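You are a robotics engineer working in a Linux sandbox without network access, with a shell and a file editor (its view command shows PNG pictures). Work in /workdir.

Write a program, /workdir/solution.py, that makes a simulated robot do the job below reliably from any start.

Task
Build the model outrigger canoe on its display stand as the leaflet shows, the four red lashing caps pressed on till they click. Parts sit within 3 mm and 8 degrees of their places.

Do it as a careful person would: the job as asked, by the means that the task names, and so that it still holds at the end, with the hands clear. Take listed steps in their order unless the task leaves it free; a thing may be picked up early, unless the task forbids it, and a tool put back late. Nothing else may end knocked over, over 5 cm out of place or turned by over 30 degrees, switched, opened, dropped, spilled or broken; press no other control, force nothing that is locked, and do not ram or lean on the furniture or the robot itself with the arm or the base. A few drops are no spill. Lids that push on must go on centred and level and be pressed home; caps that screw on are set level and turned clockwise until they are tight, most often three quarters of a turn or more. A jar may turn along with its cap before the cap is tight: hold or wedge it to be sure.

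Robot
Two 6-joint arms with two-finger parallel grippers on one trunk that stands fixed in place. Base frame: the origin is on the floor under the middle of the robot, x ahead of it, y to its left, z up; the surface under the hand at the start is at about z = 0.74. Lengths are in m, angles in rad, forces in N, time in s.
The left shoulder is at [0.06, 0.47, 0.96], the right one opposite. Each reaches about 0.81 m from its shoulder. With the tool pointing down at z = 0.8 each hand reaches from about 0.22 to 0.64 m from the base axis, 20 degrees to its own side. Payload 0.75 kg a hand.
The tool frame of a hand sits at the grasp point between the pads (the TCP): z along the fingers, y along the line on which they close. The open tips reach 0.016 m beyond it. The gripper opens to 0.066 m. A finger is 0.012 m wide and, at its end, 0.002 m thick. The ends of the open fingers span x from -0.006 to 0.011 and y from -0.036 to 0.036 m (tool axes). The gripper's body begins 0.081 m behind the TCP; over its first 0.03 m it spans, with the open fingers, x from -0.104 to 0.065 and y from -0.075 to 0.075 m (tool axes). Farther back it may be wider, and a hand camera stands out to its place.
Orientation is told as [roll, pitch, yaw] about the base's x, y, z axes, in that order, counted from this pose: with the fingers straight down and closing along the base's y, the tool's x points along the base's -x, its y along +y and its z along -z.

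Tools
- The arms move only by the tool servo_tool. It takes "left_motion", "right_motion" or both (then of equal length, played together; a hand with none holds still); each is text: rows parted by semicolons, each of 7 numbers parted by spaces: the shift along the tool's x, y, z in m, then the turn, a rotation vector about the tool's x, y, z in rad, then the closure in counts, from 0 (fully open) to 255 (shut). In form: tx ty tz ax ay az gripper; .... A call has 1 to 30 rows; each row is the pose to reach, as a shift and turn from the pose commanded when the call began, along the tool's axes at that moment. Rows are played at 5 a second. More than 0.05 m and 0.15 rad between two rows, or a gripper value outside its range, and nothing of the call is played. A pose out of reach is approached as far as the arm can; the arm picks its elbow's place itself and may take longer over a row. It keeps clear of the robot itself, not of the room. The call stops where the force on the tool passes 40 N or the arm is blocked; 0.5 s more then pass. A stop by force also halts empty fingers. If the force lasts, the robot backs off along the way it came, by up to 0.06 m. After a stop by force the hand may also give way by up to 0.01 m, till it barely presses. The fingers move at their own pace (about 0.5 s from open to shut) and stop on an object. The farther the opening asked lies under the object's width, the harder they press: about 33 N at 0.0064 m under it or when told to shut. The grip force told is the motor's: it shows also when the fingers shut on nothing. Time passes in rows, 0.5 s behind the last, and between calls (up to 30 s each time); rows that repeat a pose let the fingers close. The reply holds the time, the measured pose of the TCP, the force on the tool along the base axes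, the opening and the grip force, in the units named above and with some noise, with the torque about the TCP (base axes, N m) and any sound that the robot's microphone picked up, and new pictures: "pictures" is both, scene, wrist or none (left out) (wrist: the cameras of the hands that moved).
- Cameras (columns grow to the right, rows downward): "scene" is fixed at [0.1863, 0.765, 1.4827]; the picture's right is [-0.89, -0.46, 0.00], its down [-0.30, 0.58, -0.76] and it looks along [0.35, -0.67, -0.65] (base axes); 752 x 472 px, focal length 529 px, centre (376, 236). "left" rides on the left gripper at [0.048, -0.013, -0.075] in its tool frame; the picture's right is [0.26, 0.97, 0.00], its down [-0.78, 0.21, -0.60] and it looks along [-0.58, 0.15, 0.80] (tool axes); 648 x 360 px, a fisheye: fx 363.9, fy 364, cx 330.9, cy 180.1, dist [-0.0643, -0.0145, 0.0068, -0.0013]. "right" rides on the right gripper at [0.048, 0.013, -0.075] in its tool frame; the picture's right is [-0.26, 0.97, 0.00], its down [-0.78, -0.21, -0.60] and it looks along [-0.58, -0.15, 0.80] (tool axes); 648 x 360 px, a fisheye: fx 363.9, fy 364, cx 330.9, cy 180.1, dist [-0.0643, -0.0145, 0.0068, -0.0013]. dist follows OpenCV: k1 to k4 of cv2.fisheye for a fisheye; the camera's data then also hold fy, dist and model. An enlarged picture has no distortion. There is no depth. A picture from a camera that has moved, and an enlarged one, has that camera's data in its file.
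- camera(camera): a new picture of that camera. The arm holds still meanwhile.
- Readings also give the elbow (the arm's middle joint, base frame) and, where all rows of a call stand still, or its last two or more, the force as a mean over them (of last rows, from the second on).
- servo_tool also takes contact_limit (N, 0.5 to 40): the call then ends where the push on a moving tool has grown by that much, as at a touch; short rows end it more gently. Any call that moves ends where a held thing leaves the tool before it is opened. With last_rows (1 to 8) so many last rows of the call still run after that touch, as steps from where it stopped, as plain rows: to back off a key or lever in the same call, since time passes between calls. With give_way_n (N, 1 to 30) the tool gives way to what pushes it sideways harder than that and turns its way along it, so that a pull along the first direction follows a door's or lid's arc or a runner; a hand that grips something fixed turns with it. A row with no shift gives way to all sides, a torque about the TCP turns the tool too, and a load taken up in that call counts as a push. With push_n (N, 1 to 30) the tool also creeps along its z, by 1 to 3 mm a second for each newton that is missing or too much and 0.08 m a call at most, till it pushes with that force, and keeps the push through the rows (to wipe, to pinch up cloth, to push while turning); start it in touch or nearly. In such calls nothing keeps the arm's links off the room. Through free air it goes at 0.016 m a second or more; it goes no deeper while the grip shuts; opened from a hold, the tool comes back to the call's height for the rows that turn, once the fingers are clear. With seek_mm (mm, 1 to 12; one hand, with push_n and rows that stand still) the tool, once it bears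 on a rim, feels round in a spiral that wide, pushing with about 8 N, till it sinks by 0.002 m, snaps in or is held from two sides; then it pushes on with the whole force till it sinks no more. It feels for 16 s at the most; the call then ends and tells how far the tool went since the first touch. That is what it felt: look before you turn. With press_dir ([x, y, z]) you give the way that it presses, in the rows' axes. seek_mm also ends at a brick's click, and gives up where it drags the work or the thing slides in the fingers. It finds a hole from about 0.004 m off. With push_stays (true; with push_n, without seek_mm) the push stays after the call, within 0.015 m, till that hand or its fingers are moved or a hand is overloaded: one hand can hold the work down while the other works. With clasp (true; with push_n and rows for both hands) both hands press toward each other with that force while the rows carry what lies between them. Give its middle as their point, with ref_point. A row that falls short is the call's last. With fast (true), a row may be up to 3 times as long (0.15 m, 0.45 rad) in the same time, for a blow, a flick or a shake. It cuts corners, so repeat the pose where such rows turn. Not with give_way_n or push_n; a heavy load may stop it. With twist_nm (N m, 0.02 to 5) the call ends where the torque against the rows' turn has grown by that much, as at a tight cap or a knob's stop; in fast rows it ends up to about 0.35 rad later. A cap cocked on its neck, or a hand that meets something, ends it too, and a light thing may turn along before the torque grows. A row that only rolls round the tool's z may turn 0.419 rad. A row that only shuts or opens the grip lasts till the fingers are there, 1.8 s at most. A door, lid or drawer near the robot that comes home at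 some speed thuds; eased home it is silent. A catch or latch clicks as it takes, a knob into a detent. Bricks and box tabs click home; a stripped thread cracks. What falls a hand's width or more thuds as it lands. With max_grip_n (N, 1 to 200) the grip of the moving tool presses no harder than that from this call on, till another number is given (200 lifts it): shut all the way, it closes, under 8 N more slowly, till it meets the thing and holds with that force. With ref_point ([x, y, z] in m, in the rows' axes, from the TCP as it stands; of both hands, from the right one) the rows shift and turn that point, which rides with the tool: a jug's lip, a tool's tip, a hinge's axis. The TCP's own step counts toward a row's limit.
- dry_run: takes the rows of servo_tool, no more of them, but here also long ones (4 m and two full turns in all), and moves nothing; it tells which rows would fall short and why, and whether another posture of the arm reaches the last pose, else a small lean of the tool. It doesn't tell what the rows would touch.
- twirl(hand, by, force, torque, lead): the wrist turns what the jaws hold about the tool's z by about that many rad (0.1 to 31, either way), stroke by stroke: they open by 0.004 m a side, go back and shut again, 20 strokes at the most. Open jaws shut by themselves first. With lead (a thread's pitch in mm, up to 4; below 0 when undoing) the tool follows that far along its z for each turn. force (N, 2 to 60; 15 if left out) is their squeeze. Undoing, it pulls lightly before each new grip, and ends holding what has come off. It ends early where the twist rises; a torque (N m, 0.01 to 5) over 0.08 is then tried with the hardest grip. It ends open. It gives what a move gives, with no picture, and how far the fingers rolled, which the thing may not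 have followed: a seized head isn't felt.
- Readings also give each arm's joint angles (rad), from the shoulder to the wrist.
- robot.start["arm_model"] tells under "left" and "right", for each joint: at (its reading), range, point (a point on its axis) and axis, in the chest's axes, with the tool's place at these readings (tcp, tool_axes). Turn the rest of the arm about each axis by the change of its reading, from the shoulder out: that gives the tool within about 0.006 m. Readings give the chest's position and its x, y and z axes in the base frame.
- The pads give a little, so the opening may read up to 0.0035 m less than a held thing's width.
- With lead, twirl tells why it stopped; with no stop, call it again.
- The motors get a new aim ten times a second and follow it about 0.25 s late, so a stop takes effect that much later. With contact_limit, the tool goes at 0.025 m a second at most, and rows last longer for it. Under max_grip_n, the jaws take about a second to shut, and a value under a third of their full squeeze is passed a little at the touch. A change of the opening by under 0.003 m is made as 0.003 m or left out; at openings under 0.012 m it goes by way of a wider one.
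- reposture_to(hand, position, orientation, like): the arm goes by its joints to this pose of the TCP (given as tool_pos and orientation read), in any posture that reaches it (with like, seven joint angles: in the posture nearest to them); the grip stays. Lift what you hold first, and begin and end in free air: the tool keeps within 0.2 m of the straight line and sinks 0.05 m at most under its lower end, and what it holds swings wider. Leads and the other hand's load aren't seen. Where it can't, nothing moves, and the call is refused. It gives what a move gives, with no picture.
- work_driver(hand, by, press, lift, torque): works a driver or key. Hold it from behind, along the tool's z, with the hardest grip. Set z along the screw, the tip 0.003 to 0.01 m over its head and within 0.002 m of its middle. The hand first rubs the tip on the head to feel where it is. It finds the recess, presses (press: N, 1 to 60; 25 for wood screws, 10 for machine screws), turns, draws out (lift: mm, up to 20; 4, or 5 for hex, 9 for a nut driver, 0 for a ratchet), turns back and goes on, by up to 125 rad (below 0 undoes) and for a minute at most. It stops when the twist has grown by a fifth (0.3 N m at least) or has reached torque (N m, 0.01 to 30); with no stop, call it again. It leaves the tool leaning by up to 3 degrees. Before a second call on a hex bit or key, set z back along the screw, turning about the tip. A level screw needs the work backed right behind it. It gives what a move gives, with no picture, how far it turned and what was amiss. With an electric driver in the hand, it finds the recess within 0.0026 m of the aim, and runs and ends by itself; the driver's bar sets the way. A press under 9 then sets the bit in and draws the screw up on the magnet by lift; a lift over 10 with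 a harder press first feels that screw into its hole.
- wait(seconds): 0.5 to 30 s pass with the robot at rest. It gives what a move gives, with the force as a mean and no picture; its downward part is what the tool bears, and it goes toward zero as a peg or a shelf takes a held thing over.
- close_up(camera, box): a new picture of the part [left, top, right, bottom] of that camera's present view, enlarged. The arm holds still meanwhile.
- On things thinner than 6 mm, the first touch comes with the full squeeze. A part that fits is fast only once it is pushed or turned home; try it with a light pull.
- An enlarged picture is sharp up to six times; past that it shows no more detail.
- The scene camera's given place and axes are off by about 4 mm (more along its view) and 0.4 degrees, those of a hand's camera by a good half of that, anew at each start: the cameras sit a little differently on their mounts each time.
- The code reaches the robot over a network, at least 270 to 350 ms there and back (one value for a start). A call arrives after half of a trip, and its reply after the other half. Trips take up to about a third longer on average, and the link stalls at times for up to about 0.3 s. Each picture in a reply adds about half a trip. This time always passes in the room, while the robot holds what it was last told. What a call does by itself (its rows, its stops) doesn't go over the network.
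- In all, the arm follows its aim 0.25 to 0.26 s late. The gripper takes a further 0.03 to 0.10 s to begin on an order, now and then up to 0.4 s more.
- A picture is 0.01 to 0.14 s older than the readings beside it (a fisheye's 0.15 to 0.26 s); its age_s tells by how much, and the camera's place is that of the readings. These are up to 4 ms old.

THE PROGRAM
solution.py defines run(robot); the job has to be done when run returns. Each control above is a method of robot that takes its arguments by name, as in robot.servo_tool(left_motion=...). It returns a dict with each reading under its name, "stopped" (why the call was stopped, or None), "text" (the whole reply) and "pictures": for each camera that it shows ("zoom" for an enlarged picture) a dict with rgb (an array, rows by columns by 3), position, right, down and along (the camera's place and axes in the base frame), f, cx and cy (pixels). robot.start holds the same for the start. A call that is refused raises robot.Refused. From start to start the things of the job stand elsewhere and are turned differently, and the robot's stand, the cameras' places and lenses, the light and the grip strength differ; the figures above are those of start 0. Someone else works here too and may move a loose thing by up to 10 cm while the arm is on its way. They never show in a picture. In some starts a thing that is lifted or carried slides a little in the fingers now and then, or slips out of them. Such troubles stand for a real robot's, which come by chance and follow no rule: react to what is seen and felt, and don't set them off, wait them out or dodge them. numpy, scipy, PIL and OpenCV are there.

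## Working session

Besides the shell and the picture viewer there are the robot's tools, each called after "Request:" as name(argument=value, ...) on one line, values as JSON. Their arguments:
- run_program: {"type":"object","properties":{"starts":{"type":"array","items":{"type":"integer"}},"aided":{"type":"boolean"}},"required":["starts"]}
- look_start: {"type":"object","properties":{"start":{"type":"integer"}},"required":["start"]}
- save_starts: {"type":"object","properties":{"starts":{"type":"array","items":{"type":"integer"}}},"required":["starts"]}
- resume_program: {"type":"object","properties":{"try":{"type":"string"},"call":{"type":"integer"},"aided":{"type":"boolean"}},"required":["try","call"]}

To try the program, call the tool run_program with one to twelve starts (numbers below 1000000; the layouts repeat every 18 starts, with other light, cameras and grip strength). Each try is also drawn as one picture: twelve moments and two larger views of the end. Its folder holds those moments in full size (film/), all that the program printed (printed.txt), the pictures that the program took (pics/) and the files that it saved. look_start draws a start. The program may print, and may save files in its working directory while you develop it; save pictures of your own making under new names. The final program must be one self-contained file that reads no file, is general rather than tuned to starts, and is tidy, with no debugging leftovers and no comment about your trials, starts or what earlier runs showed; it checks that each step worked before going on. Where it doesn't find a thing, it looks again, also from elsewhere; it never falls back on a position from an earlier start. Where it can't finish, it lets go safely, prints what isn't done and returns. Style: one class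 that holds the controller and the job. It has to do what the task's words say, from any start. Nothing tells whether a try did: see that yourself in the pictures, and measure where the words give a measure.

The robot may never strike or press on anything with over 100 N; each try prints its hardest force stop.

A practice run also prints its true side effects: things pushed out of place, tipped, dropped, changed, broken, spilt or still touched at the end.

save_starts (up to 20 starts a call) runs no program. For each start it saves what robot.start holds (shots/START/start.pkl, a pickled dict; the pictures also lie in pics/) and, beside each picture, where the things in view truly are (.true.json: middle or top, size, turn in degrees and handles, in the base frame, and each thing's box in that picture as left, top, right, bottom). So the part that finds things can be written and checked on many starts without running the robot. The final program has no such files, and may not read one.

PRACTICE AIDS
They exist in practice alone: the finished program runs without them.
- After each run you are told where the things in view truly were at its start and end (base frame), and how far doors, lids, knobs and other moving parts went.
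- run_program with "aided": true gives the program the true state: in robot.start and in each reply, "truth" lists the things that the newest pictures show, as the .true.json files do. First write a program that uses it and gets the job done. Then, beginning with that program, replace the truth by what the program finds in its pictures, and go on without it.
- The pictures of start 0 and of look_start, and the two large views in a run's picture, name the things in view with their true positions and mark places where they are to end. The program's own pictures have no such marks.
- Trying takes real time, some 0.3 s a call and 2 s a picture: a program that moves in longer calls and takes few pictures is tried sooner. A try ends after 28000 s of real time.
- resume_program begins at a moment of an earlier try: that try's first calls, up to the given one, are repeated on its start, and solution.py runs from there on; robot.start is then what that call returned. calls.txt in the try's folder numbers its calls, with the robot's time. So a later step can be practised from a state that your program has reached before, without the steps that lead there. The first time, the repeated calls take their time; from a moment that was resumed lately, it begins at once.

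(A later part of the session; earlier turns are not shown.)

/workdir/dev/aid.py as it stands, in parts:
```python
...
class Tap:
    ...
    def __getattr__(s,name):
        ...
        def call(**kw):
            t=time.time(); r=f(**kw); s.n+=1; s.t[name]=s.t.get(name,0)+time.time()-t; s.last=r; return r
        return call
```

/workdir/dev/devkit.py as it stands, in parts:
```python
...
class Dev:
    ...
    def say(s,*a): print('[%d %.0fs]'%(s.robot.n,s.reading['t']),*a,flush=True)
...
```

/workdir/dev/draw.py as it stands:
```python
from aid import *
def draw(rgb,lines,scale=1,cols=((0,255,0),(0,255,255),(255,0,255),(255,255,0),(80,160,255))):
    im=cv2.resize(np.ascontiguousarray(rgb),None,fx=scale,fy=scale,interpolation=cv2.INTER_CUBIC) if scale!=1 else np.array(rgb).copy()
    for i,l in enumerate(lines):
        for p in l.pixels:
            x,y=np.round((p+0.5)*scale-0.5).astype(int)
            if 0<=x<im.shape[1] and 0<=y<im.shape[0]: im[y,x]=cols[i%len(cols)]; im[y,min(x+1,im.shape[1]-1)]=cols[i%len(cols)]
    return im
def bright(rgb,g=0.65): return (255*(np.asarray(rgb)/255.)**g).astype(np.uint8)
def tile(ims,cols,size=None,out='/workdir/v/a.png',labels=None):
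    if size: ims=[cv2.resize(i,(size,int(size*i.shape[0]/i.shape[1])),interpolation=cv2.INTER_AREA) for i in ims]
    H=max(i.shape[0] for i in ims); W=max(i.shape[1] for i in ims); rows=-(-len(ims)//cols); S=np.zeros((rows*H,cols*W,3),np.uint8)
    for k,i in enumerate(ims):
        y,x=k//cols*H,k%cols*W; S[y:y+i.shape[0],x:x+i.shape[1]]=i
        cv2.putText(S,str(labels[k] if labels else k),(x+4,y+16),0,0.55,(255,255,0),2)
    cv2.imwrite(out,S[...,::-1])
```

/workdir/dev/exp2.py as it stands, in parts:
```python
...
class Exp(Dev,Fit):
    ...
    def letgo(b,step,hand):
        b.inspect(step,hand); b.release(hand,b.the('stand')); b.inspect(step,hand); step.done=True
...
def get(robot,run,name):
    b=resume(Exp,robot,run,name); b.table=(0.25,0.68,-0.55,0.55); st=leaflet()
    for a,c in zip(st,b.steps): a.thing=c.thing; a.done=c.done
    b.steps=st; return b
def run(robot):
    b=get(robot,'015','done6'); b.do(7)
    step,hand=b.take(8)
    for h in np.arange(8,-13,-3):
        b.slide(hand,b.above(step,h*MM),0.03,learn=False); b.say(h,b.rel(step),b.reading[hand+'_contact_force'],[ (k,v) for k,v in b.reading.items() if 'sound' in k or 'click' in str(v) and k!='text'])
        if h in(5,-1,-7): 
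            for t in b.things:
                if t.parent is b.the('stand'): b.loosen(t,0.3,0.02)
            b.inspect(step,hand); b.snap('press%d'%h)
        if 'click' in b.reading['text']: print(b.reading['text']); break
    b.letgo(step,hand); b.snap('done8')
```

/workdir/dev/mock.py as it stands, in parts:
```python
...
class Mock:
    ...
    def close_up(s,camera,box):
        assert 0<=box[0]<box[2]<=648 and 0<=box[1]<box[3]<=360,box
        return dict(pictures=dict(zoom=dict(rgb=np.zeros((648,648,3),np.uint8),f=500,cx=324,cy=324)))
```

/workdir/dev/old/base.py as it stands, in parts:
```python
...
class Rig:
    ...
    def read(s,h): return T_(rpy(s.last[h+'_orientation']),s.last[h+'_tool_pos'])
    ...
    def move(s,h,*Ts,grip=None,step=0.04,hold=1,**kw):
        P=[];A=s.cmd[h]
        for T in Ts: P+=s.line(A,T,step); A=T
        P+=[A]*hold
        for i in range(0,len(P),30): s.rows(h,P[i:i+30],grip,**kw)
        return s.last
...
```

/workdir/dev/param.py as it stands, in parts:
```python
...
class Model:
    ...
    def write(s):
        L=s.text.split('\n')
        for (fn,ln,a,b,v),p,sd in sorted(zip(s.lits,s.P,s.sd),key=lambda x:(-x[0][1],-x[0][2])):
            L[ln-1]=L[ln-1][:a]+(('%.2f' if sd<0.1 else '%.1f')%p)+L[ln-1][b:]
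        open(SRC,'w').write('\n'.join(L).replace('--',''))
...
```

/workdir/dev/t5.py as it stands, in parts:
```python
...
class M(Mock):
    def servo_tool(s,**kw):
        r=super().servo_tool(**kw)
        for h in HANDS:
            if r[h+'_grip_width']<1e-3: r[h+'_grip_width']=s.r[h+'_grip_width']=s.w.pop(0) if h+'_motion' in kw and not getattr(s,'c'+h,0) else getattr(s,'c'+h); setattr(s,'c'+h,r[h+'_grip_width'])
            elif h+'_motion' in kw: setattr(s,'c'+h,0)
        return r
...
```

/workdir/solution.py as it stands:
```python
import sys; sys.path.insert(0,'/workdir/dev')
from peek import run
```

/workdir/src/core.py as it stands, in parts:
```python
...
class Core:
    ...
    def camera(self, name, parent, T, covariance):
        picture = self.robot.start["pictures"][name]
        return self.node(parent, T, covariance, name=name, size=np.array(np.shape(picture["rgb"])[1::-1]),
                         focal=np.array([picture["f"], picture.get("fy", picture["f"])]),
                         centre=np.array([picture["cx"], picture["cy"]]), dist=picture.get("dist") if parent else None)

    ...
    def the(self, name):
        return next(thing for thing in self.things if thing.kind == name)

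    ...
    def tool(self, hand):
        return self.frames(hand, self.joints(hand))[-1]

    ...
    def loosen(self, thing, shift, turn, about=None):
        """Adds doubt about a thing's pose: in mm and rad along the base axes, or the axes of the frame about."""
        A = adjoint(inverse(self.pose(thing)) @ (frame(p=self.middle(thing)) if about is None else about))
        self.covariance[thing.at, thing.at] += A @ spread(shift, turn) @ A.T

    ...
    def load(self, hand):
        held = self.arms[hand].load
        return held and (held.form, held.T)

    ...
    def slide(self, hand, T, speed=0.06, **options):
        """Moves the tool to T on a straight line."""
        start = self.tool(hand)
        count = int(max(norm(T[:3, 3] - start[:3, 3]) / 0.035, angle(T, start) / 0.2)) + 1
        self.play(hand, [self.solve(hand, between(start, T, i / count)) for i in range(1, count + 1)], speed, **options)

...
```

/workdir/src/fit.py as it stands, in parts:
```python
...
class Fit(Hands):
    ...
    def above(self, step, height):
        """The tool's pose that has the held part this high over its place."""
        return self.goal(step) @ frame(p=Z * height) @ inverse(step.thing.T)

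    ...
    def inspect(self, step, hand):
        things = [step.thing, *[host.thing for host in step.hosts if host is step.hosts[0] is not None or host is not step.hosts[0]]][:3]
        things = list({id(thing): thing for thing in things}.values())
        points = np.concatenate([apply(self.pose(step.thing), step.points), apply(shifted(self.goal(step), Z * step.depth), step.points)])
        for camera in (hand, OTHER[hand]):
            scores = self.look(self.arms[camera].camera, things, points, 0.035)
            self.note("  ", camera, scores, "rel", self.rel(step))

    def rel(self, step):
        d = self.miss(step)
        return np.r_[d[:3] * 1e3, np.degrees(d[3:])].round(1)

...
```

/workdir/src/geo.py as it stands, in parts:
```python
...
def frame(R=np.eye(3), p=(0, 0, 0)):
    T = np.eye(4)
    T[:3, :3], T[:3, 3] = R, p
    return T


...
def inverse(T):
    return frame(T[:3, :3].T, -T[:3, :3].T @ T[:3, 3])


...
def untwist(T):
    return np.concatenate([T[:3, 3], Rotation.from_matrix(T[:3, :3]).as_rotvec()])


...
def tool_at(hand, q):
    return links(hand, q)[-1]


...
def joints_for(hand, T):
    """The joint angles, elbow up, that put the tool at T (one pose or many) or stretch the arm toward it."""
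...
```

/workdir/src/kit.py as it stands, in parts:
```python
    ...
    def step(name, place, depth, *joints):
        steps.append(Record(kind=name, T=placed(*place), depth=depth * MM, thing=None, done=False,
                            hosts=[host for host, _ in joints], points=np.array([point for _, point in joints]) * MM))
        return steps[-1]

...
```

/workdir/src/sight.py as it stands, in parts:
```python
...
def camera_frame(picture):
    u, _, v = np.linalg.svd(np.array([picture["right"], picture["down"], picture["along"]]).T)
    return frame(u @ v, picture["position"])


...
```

View /workdir/v/a.png

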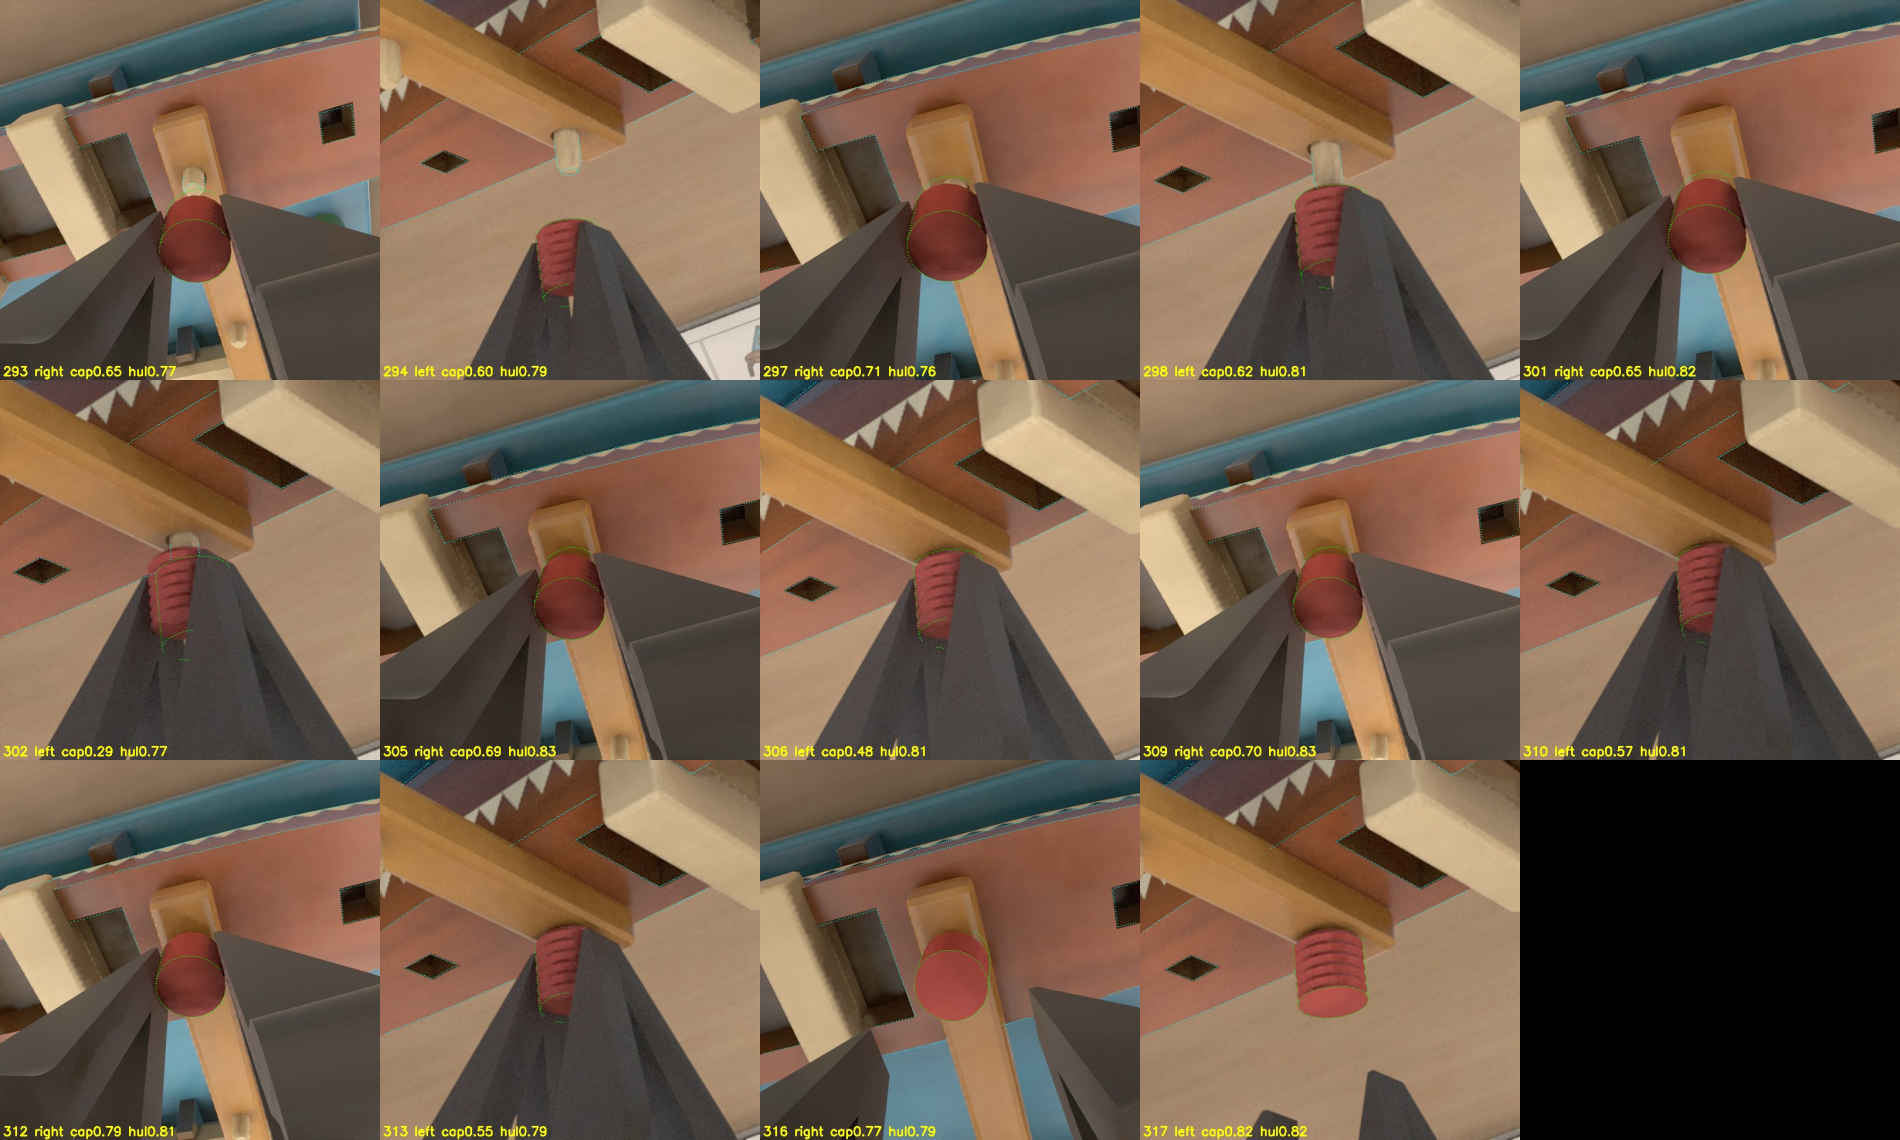

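Request:
resume_program(try="016_start4", call=259)

```text
start 4: the program ran to its end; ended at 436 s after 2 calls; force stops 0; side effects: canoe boom1 is still touched; canoe boom1 does not stay where it was left; picture: runs/019_start4/film.png
truly, at the start (base frame, m): canoe display stand middle [0.518, 0.05, 0.758], turned -90.0 degrees; canoe hull middle [0.317, 0.033, 0.769], turned -87.0 degrees; outrigger float middle [0.383, 0.076, 0.769], turned -91.0 degrees; outrigger boom middle [0.344, -0.452, 0.749], turned 105.0 degrees; outrigger boom middle [0.593, -0.148, 0.749], turned 71.0 degrees; canoe seat middle [0.425, -0.268, 0.751], turned -16.0 degrees; canoe seat middle [0.319, -0.254, 0.751], turned 146.0 degrees; canoe seat middle [0.404, -0.341, 0.751], turned -107.0 degrees; bamboo platform middle [0.531, -0.435, 0.753], turned -66.0 degrees; tiki figure middle [0.43, 0.246, 0.764], turned -78.0 degrees; little drum middle [0.305, 0.273, 0.755], turned 162.0 degrees; carved prow middle [0.515, 0.229, 0.746], turned 158.0 degrees; tall stern post middle [0.46, 0.462, 0.791], turned -90.0 degrees; paddle middle [0.385, 0.45, 0.799], turned -90.0 degrees; paddle middle [0.385, 0.37, 0.799], turned -90.0 degrees; large beige sail middle [0.56, 0.443, 0.873], turned -90.0 degrees
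truly, at the end (base frame, m): canoe display stand middle [0.371, 0.038, 0.758], turned -89.0 degrees; canoe hull middle [0.426, 0.039, 0.791], turned -89.0 degrees; outrigger float middle [0.31, 0.037, 0.791], turned -89.0 degrees; outrigger boom middle [0.37, -0.046, 0.811], turned 91.0 degrees; outrigger boom middle [0.368, 0.122, 0.847], turned -88.0 degrees; canoe seat middle [0.427, -0.007, 0.799], turned -89.0 degrees; canoe seat middle [0.426, 0.04, 0.799], turned 91.0 degrees; canoe seat middle [0.425, 0.086, 0.799], turned -89.0 degrees; bamboo platform middle [0.531, -0.435, 0.753], turned -66.0 degrees; tiki figure middle [0.397, 0.253, 0.751], turned -100.0 degrees; little drum middle [0.305, 0.273, 0.755], turned 162.0 degrees; carved prow middle [0.515, 0.229, 0.746], turned 158.0 degrees; tall stern post middle [0.46, 0.462, 0.791], turned -90.0 degrees; paddle middle [0.385, 0.45, 0.799], turned -90.0 degrees; paddle middle [0.385, 0.37, 0.799], turned -90.0 degrees; large beige sail middle [0.56, 0.443, 0.873], turned -90.0 degrees
t: 435.3
left_tool_pos: [0.3666, 0.1253, 0.8591]
left_orientation: [-0.025, -0.393, 0.093]
left_contact_force: [1.3, -3.4, 6.4]
left_ft_torque: [0.24, 0.22, 0.16]
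left_grip_width: 0.0141
left_finger_force: 22.9
left_joint angles: [0.984, 0.393, 0.0, 1.784, -0.468, 0.806, 1.372]
left_elbow: [0.1539, 0.329, 1.2139]
right_tool_pos: [0.3278, -0.0761, 1.0105]
right_orientation: [0.018, 0.648, -0.64]
right_contact_force: [3.2, 3.2, -5.3]
right_ft_torque: [0.11, -0.27, -0.26]
right_grip_width: 0.027
right_finger_force: 0.0
right_joint angles: [0.723, 0.454, 0.0, 1.23, 0.635, 1.588, 1.337]
right_elbow: [0.1989, -0.3482, 1.2038]
left joints allow a turn about the tool's z of: [4.363, -1.571]
chest position: [0.0, -0.0001, 0.9601]
chest axes: [[1.0, 0.0, 0.0], [0.0, 1.0, 0.0], [0.0, 0.0, 1.0]]
```

```bash
cd /workdir && python - <<'E'
s=open('dev/aid.py').read()
s=s.replace("s.n+=1; s.t[name]","s.n+=1; s.hear(name,r); s.t[name]")
s+='''    def hear(s,name,r):
        usual=('t','text','pictures','stopped','truth','chest position','chest axes')
        odd={k:v for k,v in r.items() if k not in usual and not k.startswith(('left_','right_')) and 'joints allow' not in k}
        if r.get('stopped'): odd['stopped']=r['stopped']
        if odd: print('   !!',s.n,name,str(odd)[:300],flush=True)
'''
open('dev/aid.py','w').write(s)
s=open('dev/exp2.py').read()
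s=s[:s.index('def run(robot)')]+'''def run(robot):
    b=get(robot,'016','hover8'); step=b.steps[8]; hand='right'
    for h in (8,5,2,-1,-4,-8,-12,-16,-20,-24,-28):
        b.slide(hand,b.above(step,h*MM),0.03,learn=False); b.say(h,b.rel(step),b.reading[hand+'_contact_force'])
        if h in(5,-12,-28):
            for t in b.things:
                if t.parent is b.the('stand'): b.loosen(t,0.3,0.02)
            b.loosen(step.thing,1,0.02); b.inspect(step,hand); print(b.robot.last['text'][:300])
    b.slide(hand,b.above(step,0),0.03,learn=False); b.letgo(step,hand)
'''
open('dev/exp2.py','w').write(s)
E
ls runs/016_start4/snap*
```

```text
runs/016_start4/snap_done7_282.pkl
runs/016_start4/snap_done8_317.pkl
runs/016_start4/snap_hover7_272.pkl
runs/016_start4/snap_hover8_298.pkl
runs/016_start4/snap_press-1_306.pkl
runs/016_start4/snap_press-7_310.pkl
runs/016_start4/snap_press5_302.pkl
```

View /workdir/runs/019_start4/peek.jpg

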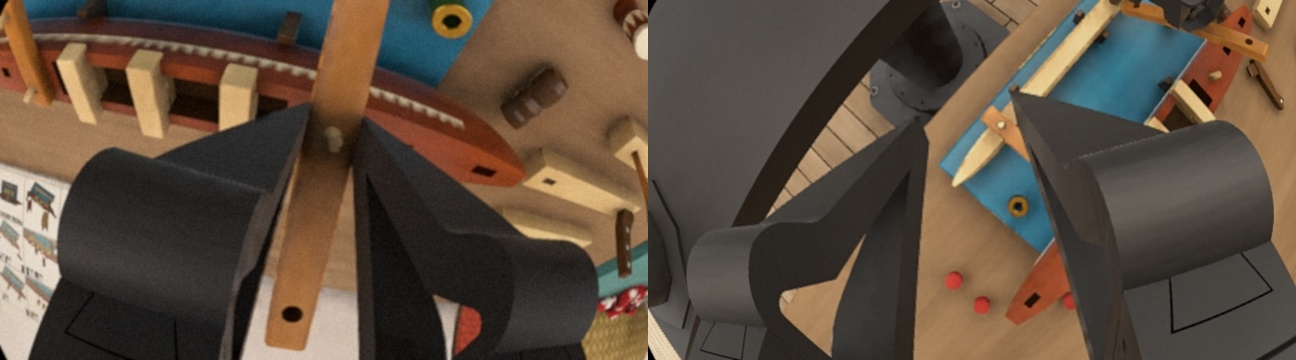

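```bash
cd /workdir && cat > dev/peek.py <<'E'
from draw import *
def run(robot):
    ims=[]
    for i in range(4):
        ims.append(np.hstack([robot.camera(camera=c)['pictures'][c]['rgb'] for c in('left','right')])); robot.wait(seconds=3)
    ims.append(robot.close_up(camera='right',box=[230,0,400,170])['pictures']['zoom']['rgb'])
    ims.append(robot.close_up(camera='left',box=[260,70,420,230])['pictures']['zoom']['rgb'])
    cv2.imwrite('peek.jpg',np.vstack([cv2.resize(np.vstack([np.hstack(ims[:2]),np.hstack(ims[2:4])]),(1296,360),interpolation=cv2.INTER_AREA),np.hstack(ims[4:])])[...,::-1])
E
```

```text
(no output)
```

Request:
resume_program(try="016_start4", call=258)

```text
start 4: the program ran to its end; ended at 452 s after 14 calls; force stops 0; side effects: canoe boom1 is still touched; picture: runs/020_start4/film.png
truly, at the start (base frame, m): canoe display stand middle [0.518, 0.05, 0.758], turned -90.0 degrees; canoe hull middle [0.317, 0.033, 0.769], turned -87.0 degrees; outrigger float middle [0.383, 0.076, 0.769], turned -91.0 degrees; outrigger boom middle [0.344, -0.452, 0.749], turned 105.0 degrees; outrigger boom middle [0.593, -0.148, 0.749], turned 71.0 degrees; canoe seat middle [0.425, -0.268, 0.751], turned -16.0 degrees; canoe seat middle [0.319, -0.254, 0.751], turned 146.0 degrees; canoe seat middle [0.404, -0.341, 0.751], turned -107.0 degrees; bamboo platform middle [0.531, -0.435, 0.753], turned -66.0 degrees; tiki figure middle [0.43, 0.246, 0.764], turned -78.0 degrees; little drum middle [0.305, 0.273, 0.755], turned 162.0 degrees; carved prow middle [0.515, 0.229, 0.746], turned 158.0 degrees; tall stern post middle [0.46, 0.462, 0.791], turned -90.0 degrees; paddle middle [0.385, 0.45, 0.799], turned -90.0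 degrees; paddle middle [0.385, 0.37, 0.799], turned -90.0 degrees; large beige sail middle [0.56, 0.443, 0.873], turned -90.0 degrees
truly, at the end (base frame, m): canoe display stand middle [0.371, 0.038, 0.758], turned -89.0 degrees; canoe hull middle [0.426, 0.039, 0.791], turned -89.0 degrees; outrigger float middle [0.31, 0.037, 0.791], turned -89.0 degrees; outrigger boom middle [0.37, -0.046, 0.811], turned 91.0 degrees; outrigger boom middle [0.279, -0.034, 0.961], turned -125.0 degrees; canoe seat middle [0.427, -0.007, 0.799], turned -89.0 degrees; canoe seat middle [0.426, 0.04, 0.799], turned 91.0 degrees; canoe seat middle [0.425, 0.086, 0.799], turned -89.0 degrees; bamboo platform middle [0.531, -0.435, 0.753], turned -66.0 degrees; tiki figure middle [0.397, 0.253, 0.751], turned -100.0 degrees; little drum middle [0.305, 0.273, 0.755], turned 162.0 degrees; carved prow middle [0.515, 0.229, 0.746], turned 158.0 degrees; tall stern post middle [0.46, 0.462, 0.791], turned -90.0 degrees; paddle middle [0.385, 0.45, 0.799], turned -90.0 degrees; paddle middle [0.385, 0.37, 0.799], turned -90.0 degrees; large beige sail middle [0.56, 0.443, 0.873], turned -90.0 degrees
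```

View /workdir/runs/020_start4/peek.jpg

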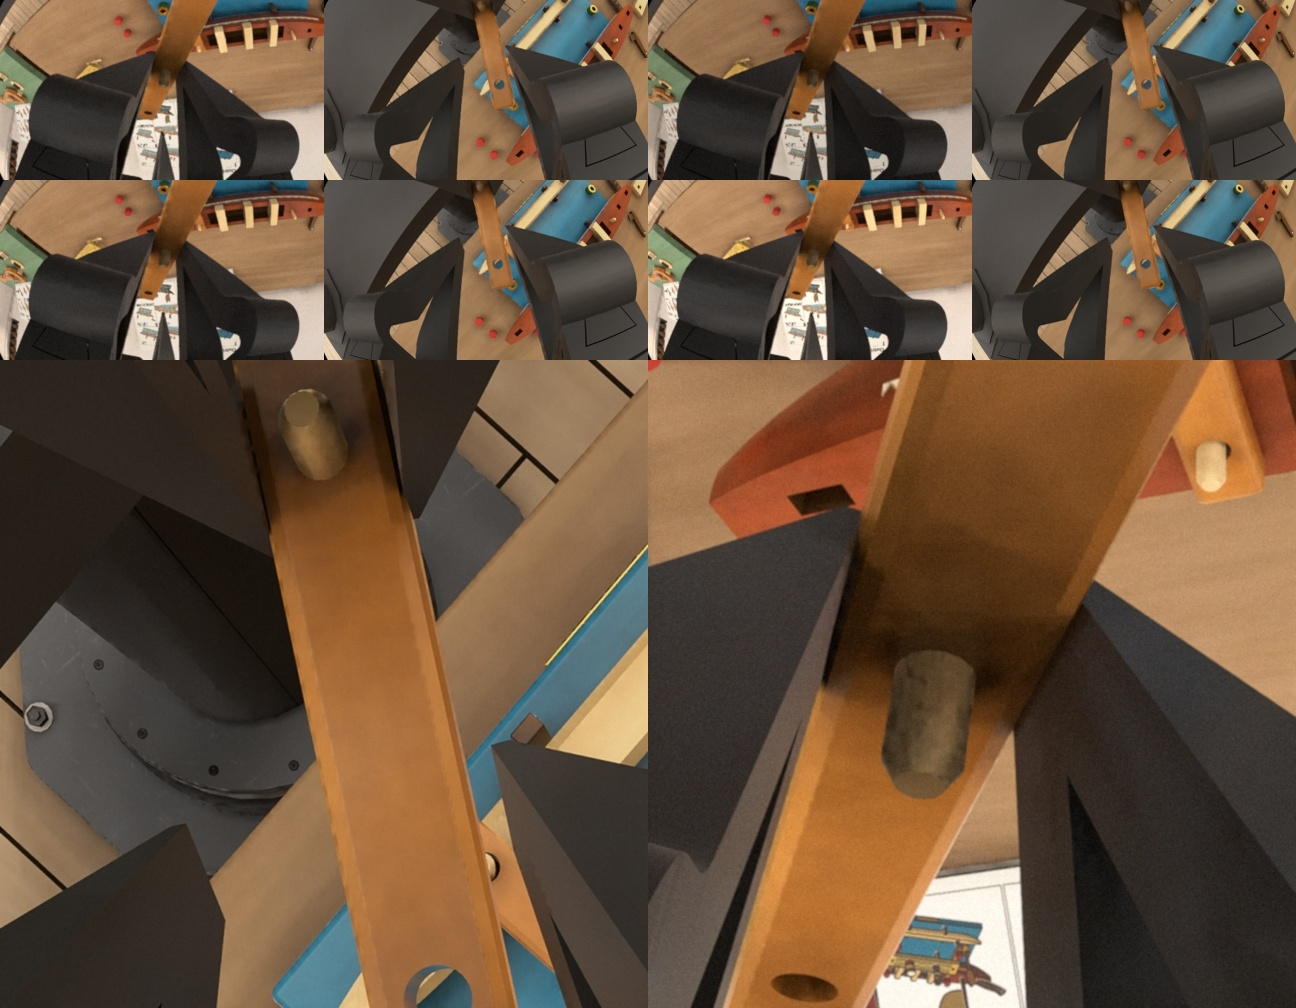

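```bash
cd /workdir && cat > dev/peek.py <<'E'
from draw import *
def run(robot):
    r=robot.start
    for i in range(4):
        print(r['t'],r['left_tool_pos'],r['right_tool_pos'],r['right_joint angles'],r['right_contact_force']); r=robot.wait(seconds=0.5)
E
```

```text
(no output)
```

Request:
resume_program(try="016_start4", call=258)

```text
start 4: the program ran to its end; ended at 438 s after 4 calls; force stops 0; side effects: canoe boom1 is still touched; picture: runs/021_start4/film.png
truly, at the start (base frame, m): canoe display stand middle [0.518, 0.05, 0.758], turned -90.0 degrees; canoe hull middle [0.317, 0.033, 0.769], turned -87.0 degrees; outrigger float middle [0.383, 0.076, 0.769], turned -91.0 degrees; outrigger boom middle [0.344, -0.452, 0.749], turned 105.0 degrees; outrigger boom middle [0.593, -0.148, 0.749], turned 71.0 degrees; canoe seat middle [0.425, -0.268, 0.751], turned -16.0 degrees; canoe seat middle [0.319, -0.254, 0.751], turned 146.0 degrees; canoe seat middle [0.404, -0.341, 0.751], turned -107.0 degrees; bamboo platform middle [0.531, -0.435, 0.753], turned -66.0 degrees; tiki figure middle [0.43, 0.246, 0.764], turned -78.0 degrees; little drum middle [0.305, 0.273, 0.755], turned 162.0 degrees; carved prow middle [0.515, 0.229, 0.746], turned 158.0 degrees; tall stern post middle [0.46, 0.462, 0.791], turned -90.0 degrees; paddle middle [0.385, 0.45, 0.799], turned -90.0 degrees; paddle middle [0.385, 0.37, 0.799], turned -90.0 degrees; large beige sail middle [0.56, 0.443, 0.873], turned -90.0 degrees
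truly, at the end (base frame, m): canoe display stand middle [0.371, 0.038, 0.758], turned -89.0 degrees; canoe hull middle [0.426, 0.039, 0.791], turned -89.0 degrees; outrigger float middle [0.31, 0.037, 0.791], turned -89.0 degrees; outrigger boom middle [0.37, -0.046, 0.811], turned 91.0 degrees; outrigger boom middle [0.279, -0.033, 0.959], turned -125.0 degrees; canoe seat middle [0.427, -0.007, 0.799], turned -89.0 degrees; canoe seat middle [0.426, 0.04, 0.799], turned 91.0 degrees; canoe seat middle [0.425, 0.086, 0.799], turned -89.0 degrees; bamboo platform middle [0.531, -0.435, 0.753], turned -66.0 degrees; tiki figure middle [0.397, 0.253, 0.751], turned -100.0 degrees; little drum middle [0.305, 0.273, 0.755], turned 162.0 degrees; carved prow middle [0.515, 0.229, 0.746], turned 158.0 degrees; tall stern post middle [0.46, 0.462, 0.791], turned -90.0 degrees; paddle middle [0.385, 0.45, 0.799], turned -90.0 degrees; paddle middle [0.385, 0.37, 0.799], turned -90.0 degrees; large beige sail middle [0.56, 0.443, 0.873], turned -90.0 degrees
432.1 [0.2783, -0.0278, 0.9649] [0.3205, -0.0739, 1.0025] [0.74, 0.461, 0.0, 1.243, 0.625, 1.587, 1.34] [-13.5, -4.9, -18.1]
433.4 [0.2785, -0.0279, 0.9652] [0.3213, -0.0743, 1.0031] [0.738, 0.461, 0.0, 1.241, 0.625, 1.587, 1.34] [-9.1, -0.2, -16.8]
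434.7 [0.2789, -0.028, 0.9655] [0.3216, -0.0743, 1.0035] [0.738, 0.459, 0.0, 1.241, 0.625, 1.587, 1.34] [-7.7, -0.9, -16.2]
436.0 [0.2791, -0.0281, 0.9658] [0.3221, -0.0742, 1.004] [0.738, 0.459, 0.0, 1.239, 0.625, 1.587, 1.34] [-5.6, 0.3, -15.7]
```

```bash
cd /workdir/dev && cat > t8.py <<'E'
from aid import *
import glob
st=pickle.load(open('/workdir/shots/4/start.pkl','rb'))
M={h:inverse(frame(Rotation.from_euler('xyz',st[h+'_orientation']).as_matrix()@DOWN,st[h+'_tool_pos']))@camera_frame(st['pictures'][h]) for h in HANDS}
out=[]
for f in sorted(glob.glob('/workdir/runs/016*/o/*.pkl')):
    e=pickle.load(open(f,'rb')); h=e['cam']
    if h=='scene': continue
    T=camera_frame(e['pic'])@inverse(M[h]); d=untwist(inverse(tool_at(h,e['q'][h]))@T); out.append('%s%s %.2f/%.1f a%.2f'%(f[-7:-4],h[0],norm(d[:3])*1e3,norm(d[3:])*1e3,e['pic'].get('age_s',-1)))
print(' | '.join(out)); print({k:v for k,v in e['pic'].items() if k!='rgb'})
E
python t8.py
```

```text
228r 2.66/3.4 a0.20 | 230r 0.66/0.9 a0.18 | 236r 1.94/4.7 a0.19 | 241r 2.10/1.6 a0.21 | 243r 2.51/4.2 a0.19 | 245r 2.48/2.8 a0.19 | 252l 0.83/1.8 a0.20 | 254l 0.89/2.4 a0.17 | 261l 0.55/2.5 a0.17 | 262r 2.33/2.4 a0.20 | 267l 0.17/2.4 a0.19 | 268r 2.53/3.2 a0.20 | 277l 0.39/2.3 a0.17 | 278r 2.51/2.3 a0.21 | 281l 0.41/2.4 a0.18 | 282r 2.54/2.2 a0.20 | 284r 1.99/0.9 a0.20 | 286r 1.04/3.8 a0.21 | 293r 3.16/3.3 a0.21 | 294l 0.62/5.0 a0.20 | 297r 3.20/3.9 a0.18 | 298l 1.10/2.7 a0.18 | 301r 2.88/3.6 a0.21 | 302l 0.61/2.6 a0.18 | 305r 2.84/4.8 a0.18 | 306l 0.59/2.8 a0.20 | 309r 3.08/4.5 a0.19 | 310l 1.16/1.4 a0.19 | 312r 2.98/3.7 a0.21 | 313l 1.06/2.0 a0.18 | 316r 3.15/3.5 a0.18 | 317l 0.93/2.3 a0.20
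{'position': array([0.211, 0.12 , 0.96 ]), 'right': array([0.591, 0.805, 0.051]), 'down': array([ 0.136, -0.162,  0.977]), 'along': array([ 0.795, -0.571, -0.205]), 'f': 2313.2, 'cx': 305.7, 'cy': 1001.3, 'age_s': 0.199}
```

```bash
cd /workdir/dev && cat > t8.py <<'E'
from aid import *
import glob
st=pickle.load(open('/workdir/shots/4/start.pkl','rb'))
M={h:inverse(frame(Rotation.from_euler('xyz',st[h+'_orientation']).as_matrix()@DOWN,st[h+'_tool_pos']))@camera_frame(st['pictures'][h]) for h in HANDS}
print(M['left'][:3,3]*1e3,M['right'][:3,3]*1e3)
for f in sorted(glob.glob('/workdir/runs/016*/o/*.pkl'))[::2]:
    e=pickle.load(open(f,'rb')); h=e['cam']
    if h=='scene': continue
    A=tool_at(h,e['q'][h]); T=camera_frame(e['pic'])@inverse(M[h]); d=untwist(inverse(A)@T); print(f[-7:-4],h[0],(d*1e3).round(1),(A[:3,:3]@d[:3]*1e3).round(1),((joints_for(h,T)-e['q'][h])*1e3).round(1))
print(repr(e['pic']['position'].tolist()),e['pic']['along'].tolist())
E
python t8.py
```

```text
[ 47.253 -13.209 -76.187] [ 48.105  10.967 -75.39 ]
228 r [-0.8 -0.3  2.5  2.1 -1.7  2. ] [ 1.3 -1.  -2.1] [-2.   6.4 -4.7 -2.7 -0.7  1.9]
236 r [ 1.3  1.4  0.2  1.  -1.4  4.4] [-1.7 -0.5 -0.7] [-2.2 -0.8  7.6 10.7 -3.3 -9.6]
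243 r [-1.7  1.7 -0.8  2.1  2.   3. ] [ 0.9 -2.3 -0.5] [-8.8  6.  -6.6 -7.7  6.4  2.1]
252 l [-0.6 -0.5  0.3 -0.3 -1.5  0.9] [ 0.2 -0.8 -0.1] [ 0.4  2.5 -3.2 -1.5  0.  -0.1]
261 l [ 0.  -0.3  0.4  0.3  0.1  2.4] [ 0.2 -0.3 -0.4] [-0.   1.6 -1.  -0.  -0.8 -2.3]
267 l [ 0.   0.1  0.1 -0.1 -0.4  2.4] [ 0.   0.1 -0.1] [ 0.  -0.1  0.6 -0.8 -0.5 -1.6]
277 l [-0.1 -0.3 -0.1  1.1 -1.7  1.2] [ 0.1 -0.3  0.2] [ 0.6 -0.1  0.1 -2.2 -1.2  1. ]
281 l [ 0.4 -0.2 -0.  -0.7  0.4  2.3] [-0.3 -0.2 -0.1] [ 1.   0.5 -0.5  0.1  1.2 -1.4]
284 r [-1.2 -0.1  1.6  0.9 -0.1 -0.1] [ 0.9 -0.4 -1.7] [-1.4  5.1 -3.9 -0.7 -0.4 -1.4]
293 r [-0.9  3.   0.2  2.9  1.6 -0.2] [-1.  -3.  -0.1] [ -2.5 -18.1  34.9   0.6 -19.9  -3.7]
297 r [-0.7  3.1  0.4  3.8 -0.7 -0.2] [-0.8 -3.1 -0.5] [ -3.7 -14.8  30.    3.2 -17.3  -5.6]
301 r [-0.8  2.8  0.1  3.2  1.3 -1. ] [-0.9 -2.7 -0.2] [ -2.5 -14.8  28.9   1.3 -17.2  -4.7]
305 r [-0.5  2.8  0.3  4.7  1.1  0.5] [-0.6 -2.8 -0.4] [ -3.3 -14.3  28.8   2.5 -18.5  -4.3]
309 r [-0.6  3.   0.4  4.3  1.4  0.6] [-0.7 -3.  -0.4] [ -3.3 -15.   30.3   2.1 -19.2  -4.1]
312 r [-0.7  2.9  0.2  3.7  0.5  0.6] [-0.8 -2.9 -0.3] [ -3.2 -14.   28.    2.4 -16.7  -4.1]
316 r [-0.8  3.  -0.3  3.2  0.5 -1.5] [-0.9 -3.   0.2] [ -3.2 -15.6  28.4   2.  -15.3  -5.9]
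[0.477, -0.0746, 0.9391] [-0.6099, 0.205, -0.7655]
```

```bash
cd /workdir && sed -i 's/from peek/from exp2/' solution.py
```

```text
(no output)
```

Request:
resume_program(try="016_start4", call=298)

```text
start 4: the program ran to its end; ended at 527 s after 24 calls; force stops 0; side effects: none; picture: runs/022_start4/film.png
truly, at the start (base frame, m): canoe display stand middle [0.518, 0.05, 0.758], turned -90.0 degrees; canoe hull middle [0.317, 0.033, 0.769], turned -87.0 degrees; outrigger float middle [0.383, 0.076, 0.769], turned -91.0 degrees; outrigger boom middle [0.344, -0.452, 0.749], turned 105.0 degrees; outrigger boom middle [0.593, -0.148, 0.749], turned 71.0 degrees; canoe seat middle [0.425, -0.268, 0.751], turned -16.0 degrees; canoe seat middle [0.319, -0.254, 0.751], turned 146.0 degrees; canoe seat middle [0.404, -0.341, 0.751], turned -107.0 degrees; bamboo platform middle [0.531, -0.435, 0.753], turned -66.0 degrees; tiki figure middle [0.43, 0.246, 0.764], turned -78.0 degrees; little drum middle [0.305, 0.273, 0.755], turned 162.0 degrees; carved prow middle [0.515, 0.229, 0.746], turned 158.0 degrees; tall stern post middle [0.46, 0.462, 0.791], turned -90.0 degrees; paddle middle [0.385, 0.45, 0.799], turned -90.0 degrees; paddle middle [0.385, 0.37, 0.799], turned -90.0 degrees; large beige sail middle [0.56, 0.443, 0.873], turned -90.0 degrees
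truly, at the end (base frame, m): canoe display stand middle [0.371, 0.041, 0.758], turned -88.0 degrees; canoe hull middle [0.428, 0.042, 0.791], turned -87.0 degrees; outrigger float middle [0.311, 0.039, 0.792], turned -87.0 degrees; outrigger boom middle [0.374, -0.045, 0.812], turned 92.0 degrees; outrigger boom middle [0.378, 0.118, 0.8], turned -92.0 degrees; canoe seat middle [0.431, -0.004, 0.799], turned -87.0 degrees; canoe seat middle [0.428, 0.043, 0.799], turned 93.0 degrees; canoe seat middle [0.425, 0.089, 0.799], turned -87.0 degrees; bamboo platform middle [0.531, -0.435, 0.753], turned -66.0 degrees; tiki figure middle [0.397, 0.253, 0.751], turned -100.0 degrees; little drum middle [0.305, 0.273, 0.755], turned 162.0 degrees; carved prow middle [0.515, 0.229, 0.746], turned 158.0 degrees; tall stern post middle [0.46, 0.462, 0.791], turned -90.0 degrees; paddle middle [0.385, 0.45, 0.799], turned -90.0 degrees; paddle middle [0.385, 0.37, 0.799], turned -90.0 degrees; large beige sail middle [0.56, 0.443, 0.873], turned -90.0 degrees
[299 502s] 8 [-0.8  0.3  9.6  0.3  0.   0.1] [5.2, 5.1, 5.3]
[300 503s] 5 [ 0.7  0.3  3.7  0.2 -0.1  0.1] [4.4, 4.7, 6.0]
   !! 301 close_up {'2.08 times; it has an f, cx and cy of its own': ''}
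[301 503s]    right [0.655 0.822] rel [ 0.3  0.3  3.2 -0.5 -0.3 -0.2]
   !! 302 close_up {'6.56 times; it has an f, cx and cy of its own': ''}
[302 503s]    left [0.629 0.807] rel [ 0.7  0.5  4.2  0.1 -0.6 -0.1]
6.56 times; it has an f, cx and cy of its own
[303 505s] 2 [ 0.   1.5  3.3  0.3 -0.2 -0.2] [21.8, 22.2, -3.2]
[304 507s] -1 [-0.2  1.4  1.7  0.2  0.1 -0.2] [-0.9, -1.2, 6.3]
[305 508s] -4 [-0.3  1.8  1.2  0.4  0.3 -0.1] [14.0, 11.9, 16.3]
[306 509s] -8 [-0.7  2.   0.5  0.6  0.5 -0. ] [11.8, 10.1, 18.6]
[307 511s] -12 [-0.8  2.6  0.   0.8  0.7  0. ] [6.3, 3.3, 19.0]
   !! 308 close_up {'1.93 times; it has an f, cx and cy of its own': ''}
[308 511s]    right [0.784 0.79 ] rel [-0.1  1.2  0.2 -0.2  0.8 -0.3]
   !! 309 close_up {'6.23 times; it has an f, cx and cy of its own': ''}
[309 511s]    left [0.732 0.819] rel [-0.4  0.4 -0.6 -0.6  1.2 -0.2]
6.23 times; it has an f, cx and cy of its own
[310 514s] -16 [-0.2  1.9 -1.5  0.6  0.5  0.1] [-7.6, -9.5, 19.6]
[311 515s] -20 [-0.2  2.4 -1.8  0.9  0.6  0.2] [4.9, 3.5, 27.8]
[312 517s] -24 [-1.8  4.3 -1.9  1.1  1.   0. ] [-19.2, -24.3, 21.8]
[313 519s] -28 [-1.9  4.8 -2.   1.3  1.   0.1] [-12.4, -16.4, 28.3]
   !! 314 close_up {'1.85 times; it has an f, cx and cy of its own': ''}
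[314 519s]    right [0.789 0.716] rel [-0.8  1.1 -0.7  0.2  1.2 -1. ]
   !! 315 close_up {'6.10 times; it has an f, cx and cy of its own': ''}
[315 519s]    left [0.735 0.79 ] rel [-0.3  1.  -0.5  0.3  0.7 -0.8]
6.10 times; it has an f, cx and cy of its own
   !! 317 close_up {'1.96 times; it has an f, cx and cy of its own': ''}
[317 522s]    right [0.775 0.755] rel [ 0.2 -0.   0.1 -0.4  0.  -0. ]
   !! 318 close_up {'6.25 times; it has an f, cx and cy of its own': ''}
[318 522s]    left [0.747 0.81 ] rel [ 0.3 -0.1  0.1 -0.3  0.1 -0. ]
   !! 321 close_up {'2.89 times; it has an f, cx and cy of its own': ''}
[321 526s]    right [0.823 0.745] rel [-0.2 -0.1  0.2 -0.5  0.3 -0. ]
   !! 322 close_up {'6.24 times; it has an f, cx and cy of its own': ''}
[322 526s]    left [0.782 0.817] rel [-0.1 -0.1 -0.1 -0.   0.1  0.2]
```

```bash
cd /workdir && python - <<'E'
s=open('dev/aid.py').read()
s=s.replace("and 'joints allow' not in k}","and 'joints allow' not in k and 'of its own' not in k}")
open('dev/aid.py','w').write(s)
s=open('dev/exp2.py').read()
s=s[:s.index('def run(robot)')]+'''def run(robot):
    b=get(robot,'016','hover8'); step=b.steps[8]; hand='right'
    for h in (8,5,2,-2):
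        b.slide(hand,b.above(step,h*MM),0.03,learn=False); b.say(h,b.rel(step),b.reading[hand+'_contact_force'])
    for f in (10,20,30):
        b.reading=b.robot.servo_tool(right_motion=';'.join(['0 0 0 0 0 0 255']*15),push_n=f,press_dir=(b.tool(hand)[:3,:3].T@-Z).tolist()); b.say(f,b.rel(step),b.reading[hand+'_contact_force'],b.reading.get('right_mean force'))
        if f==30: print(b.reading['text'])
        for t in b.things:
            if t.parent is b.the('stand'): b.loosen(t,0.3,0.02)
        b.loosen(step.thing,1,0.02); b.inspect(step,hand)
'''
open('dev/exp2.py','w').write(s)
E
cd dev; python devkit.py 022 "[302,309,315,322]" 4 480
```

```text
(no output)
```

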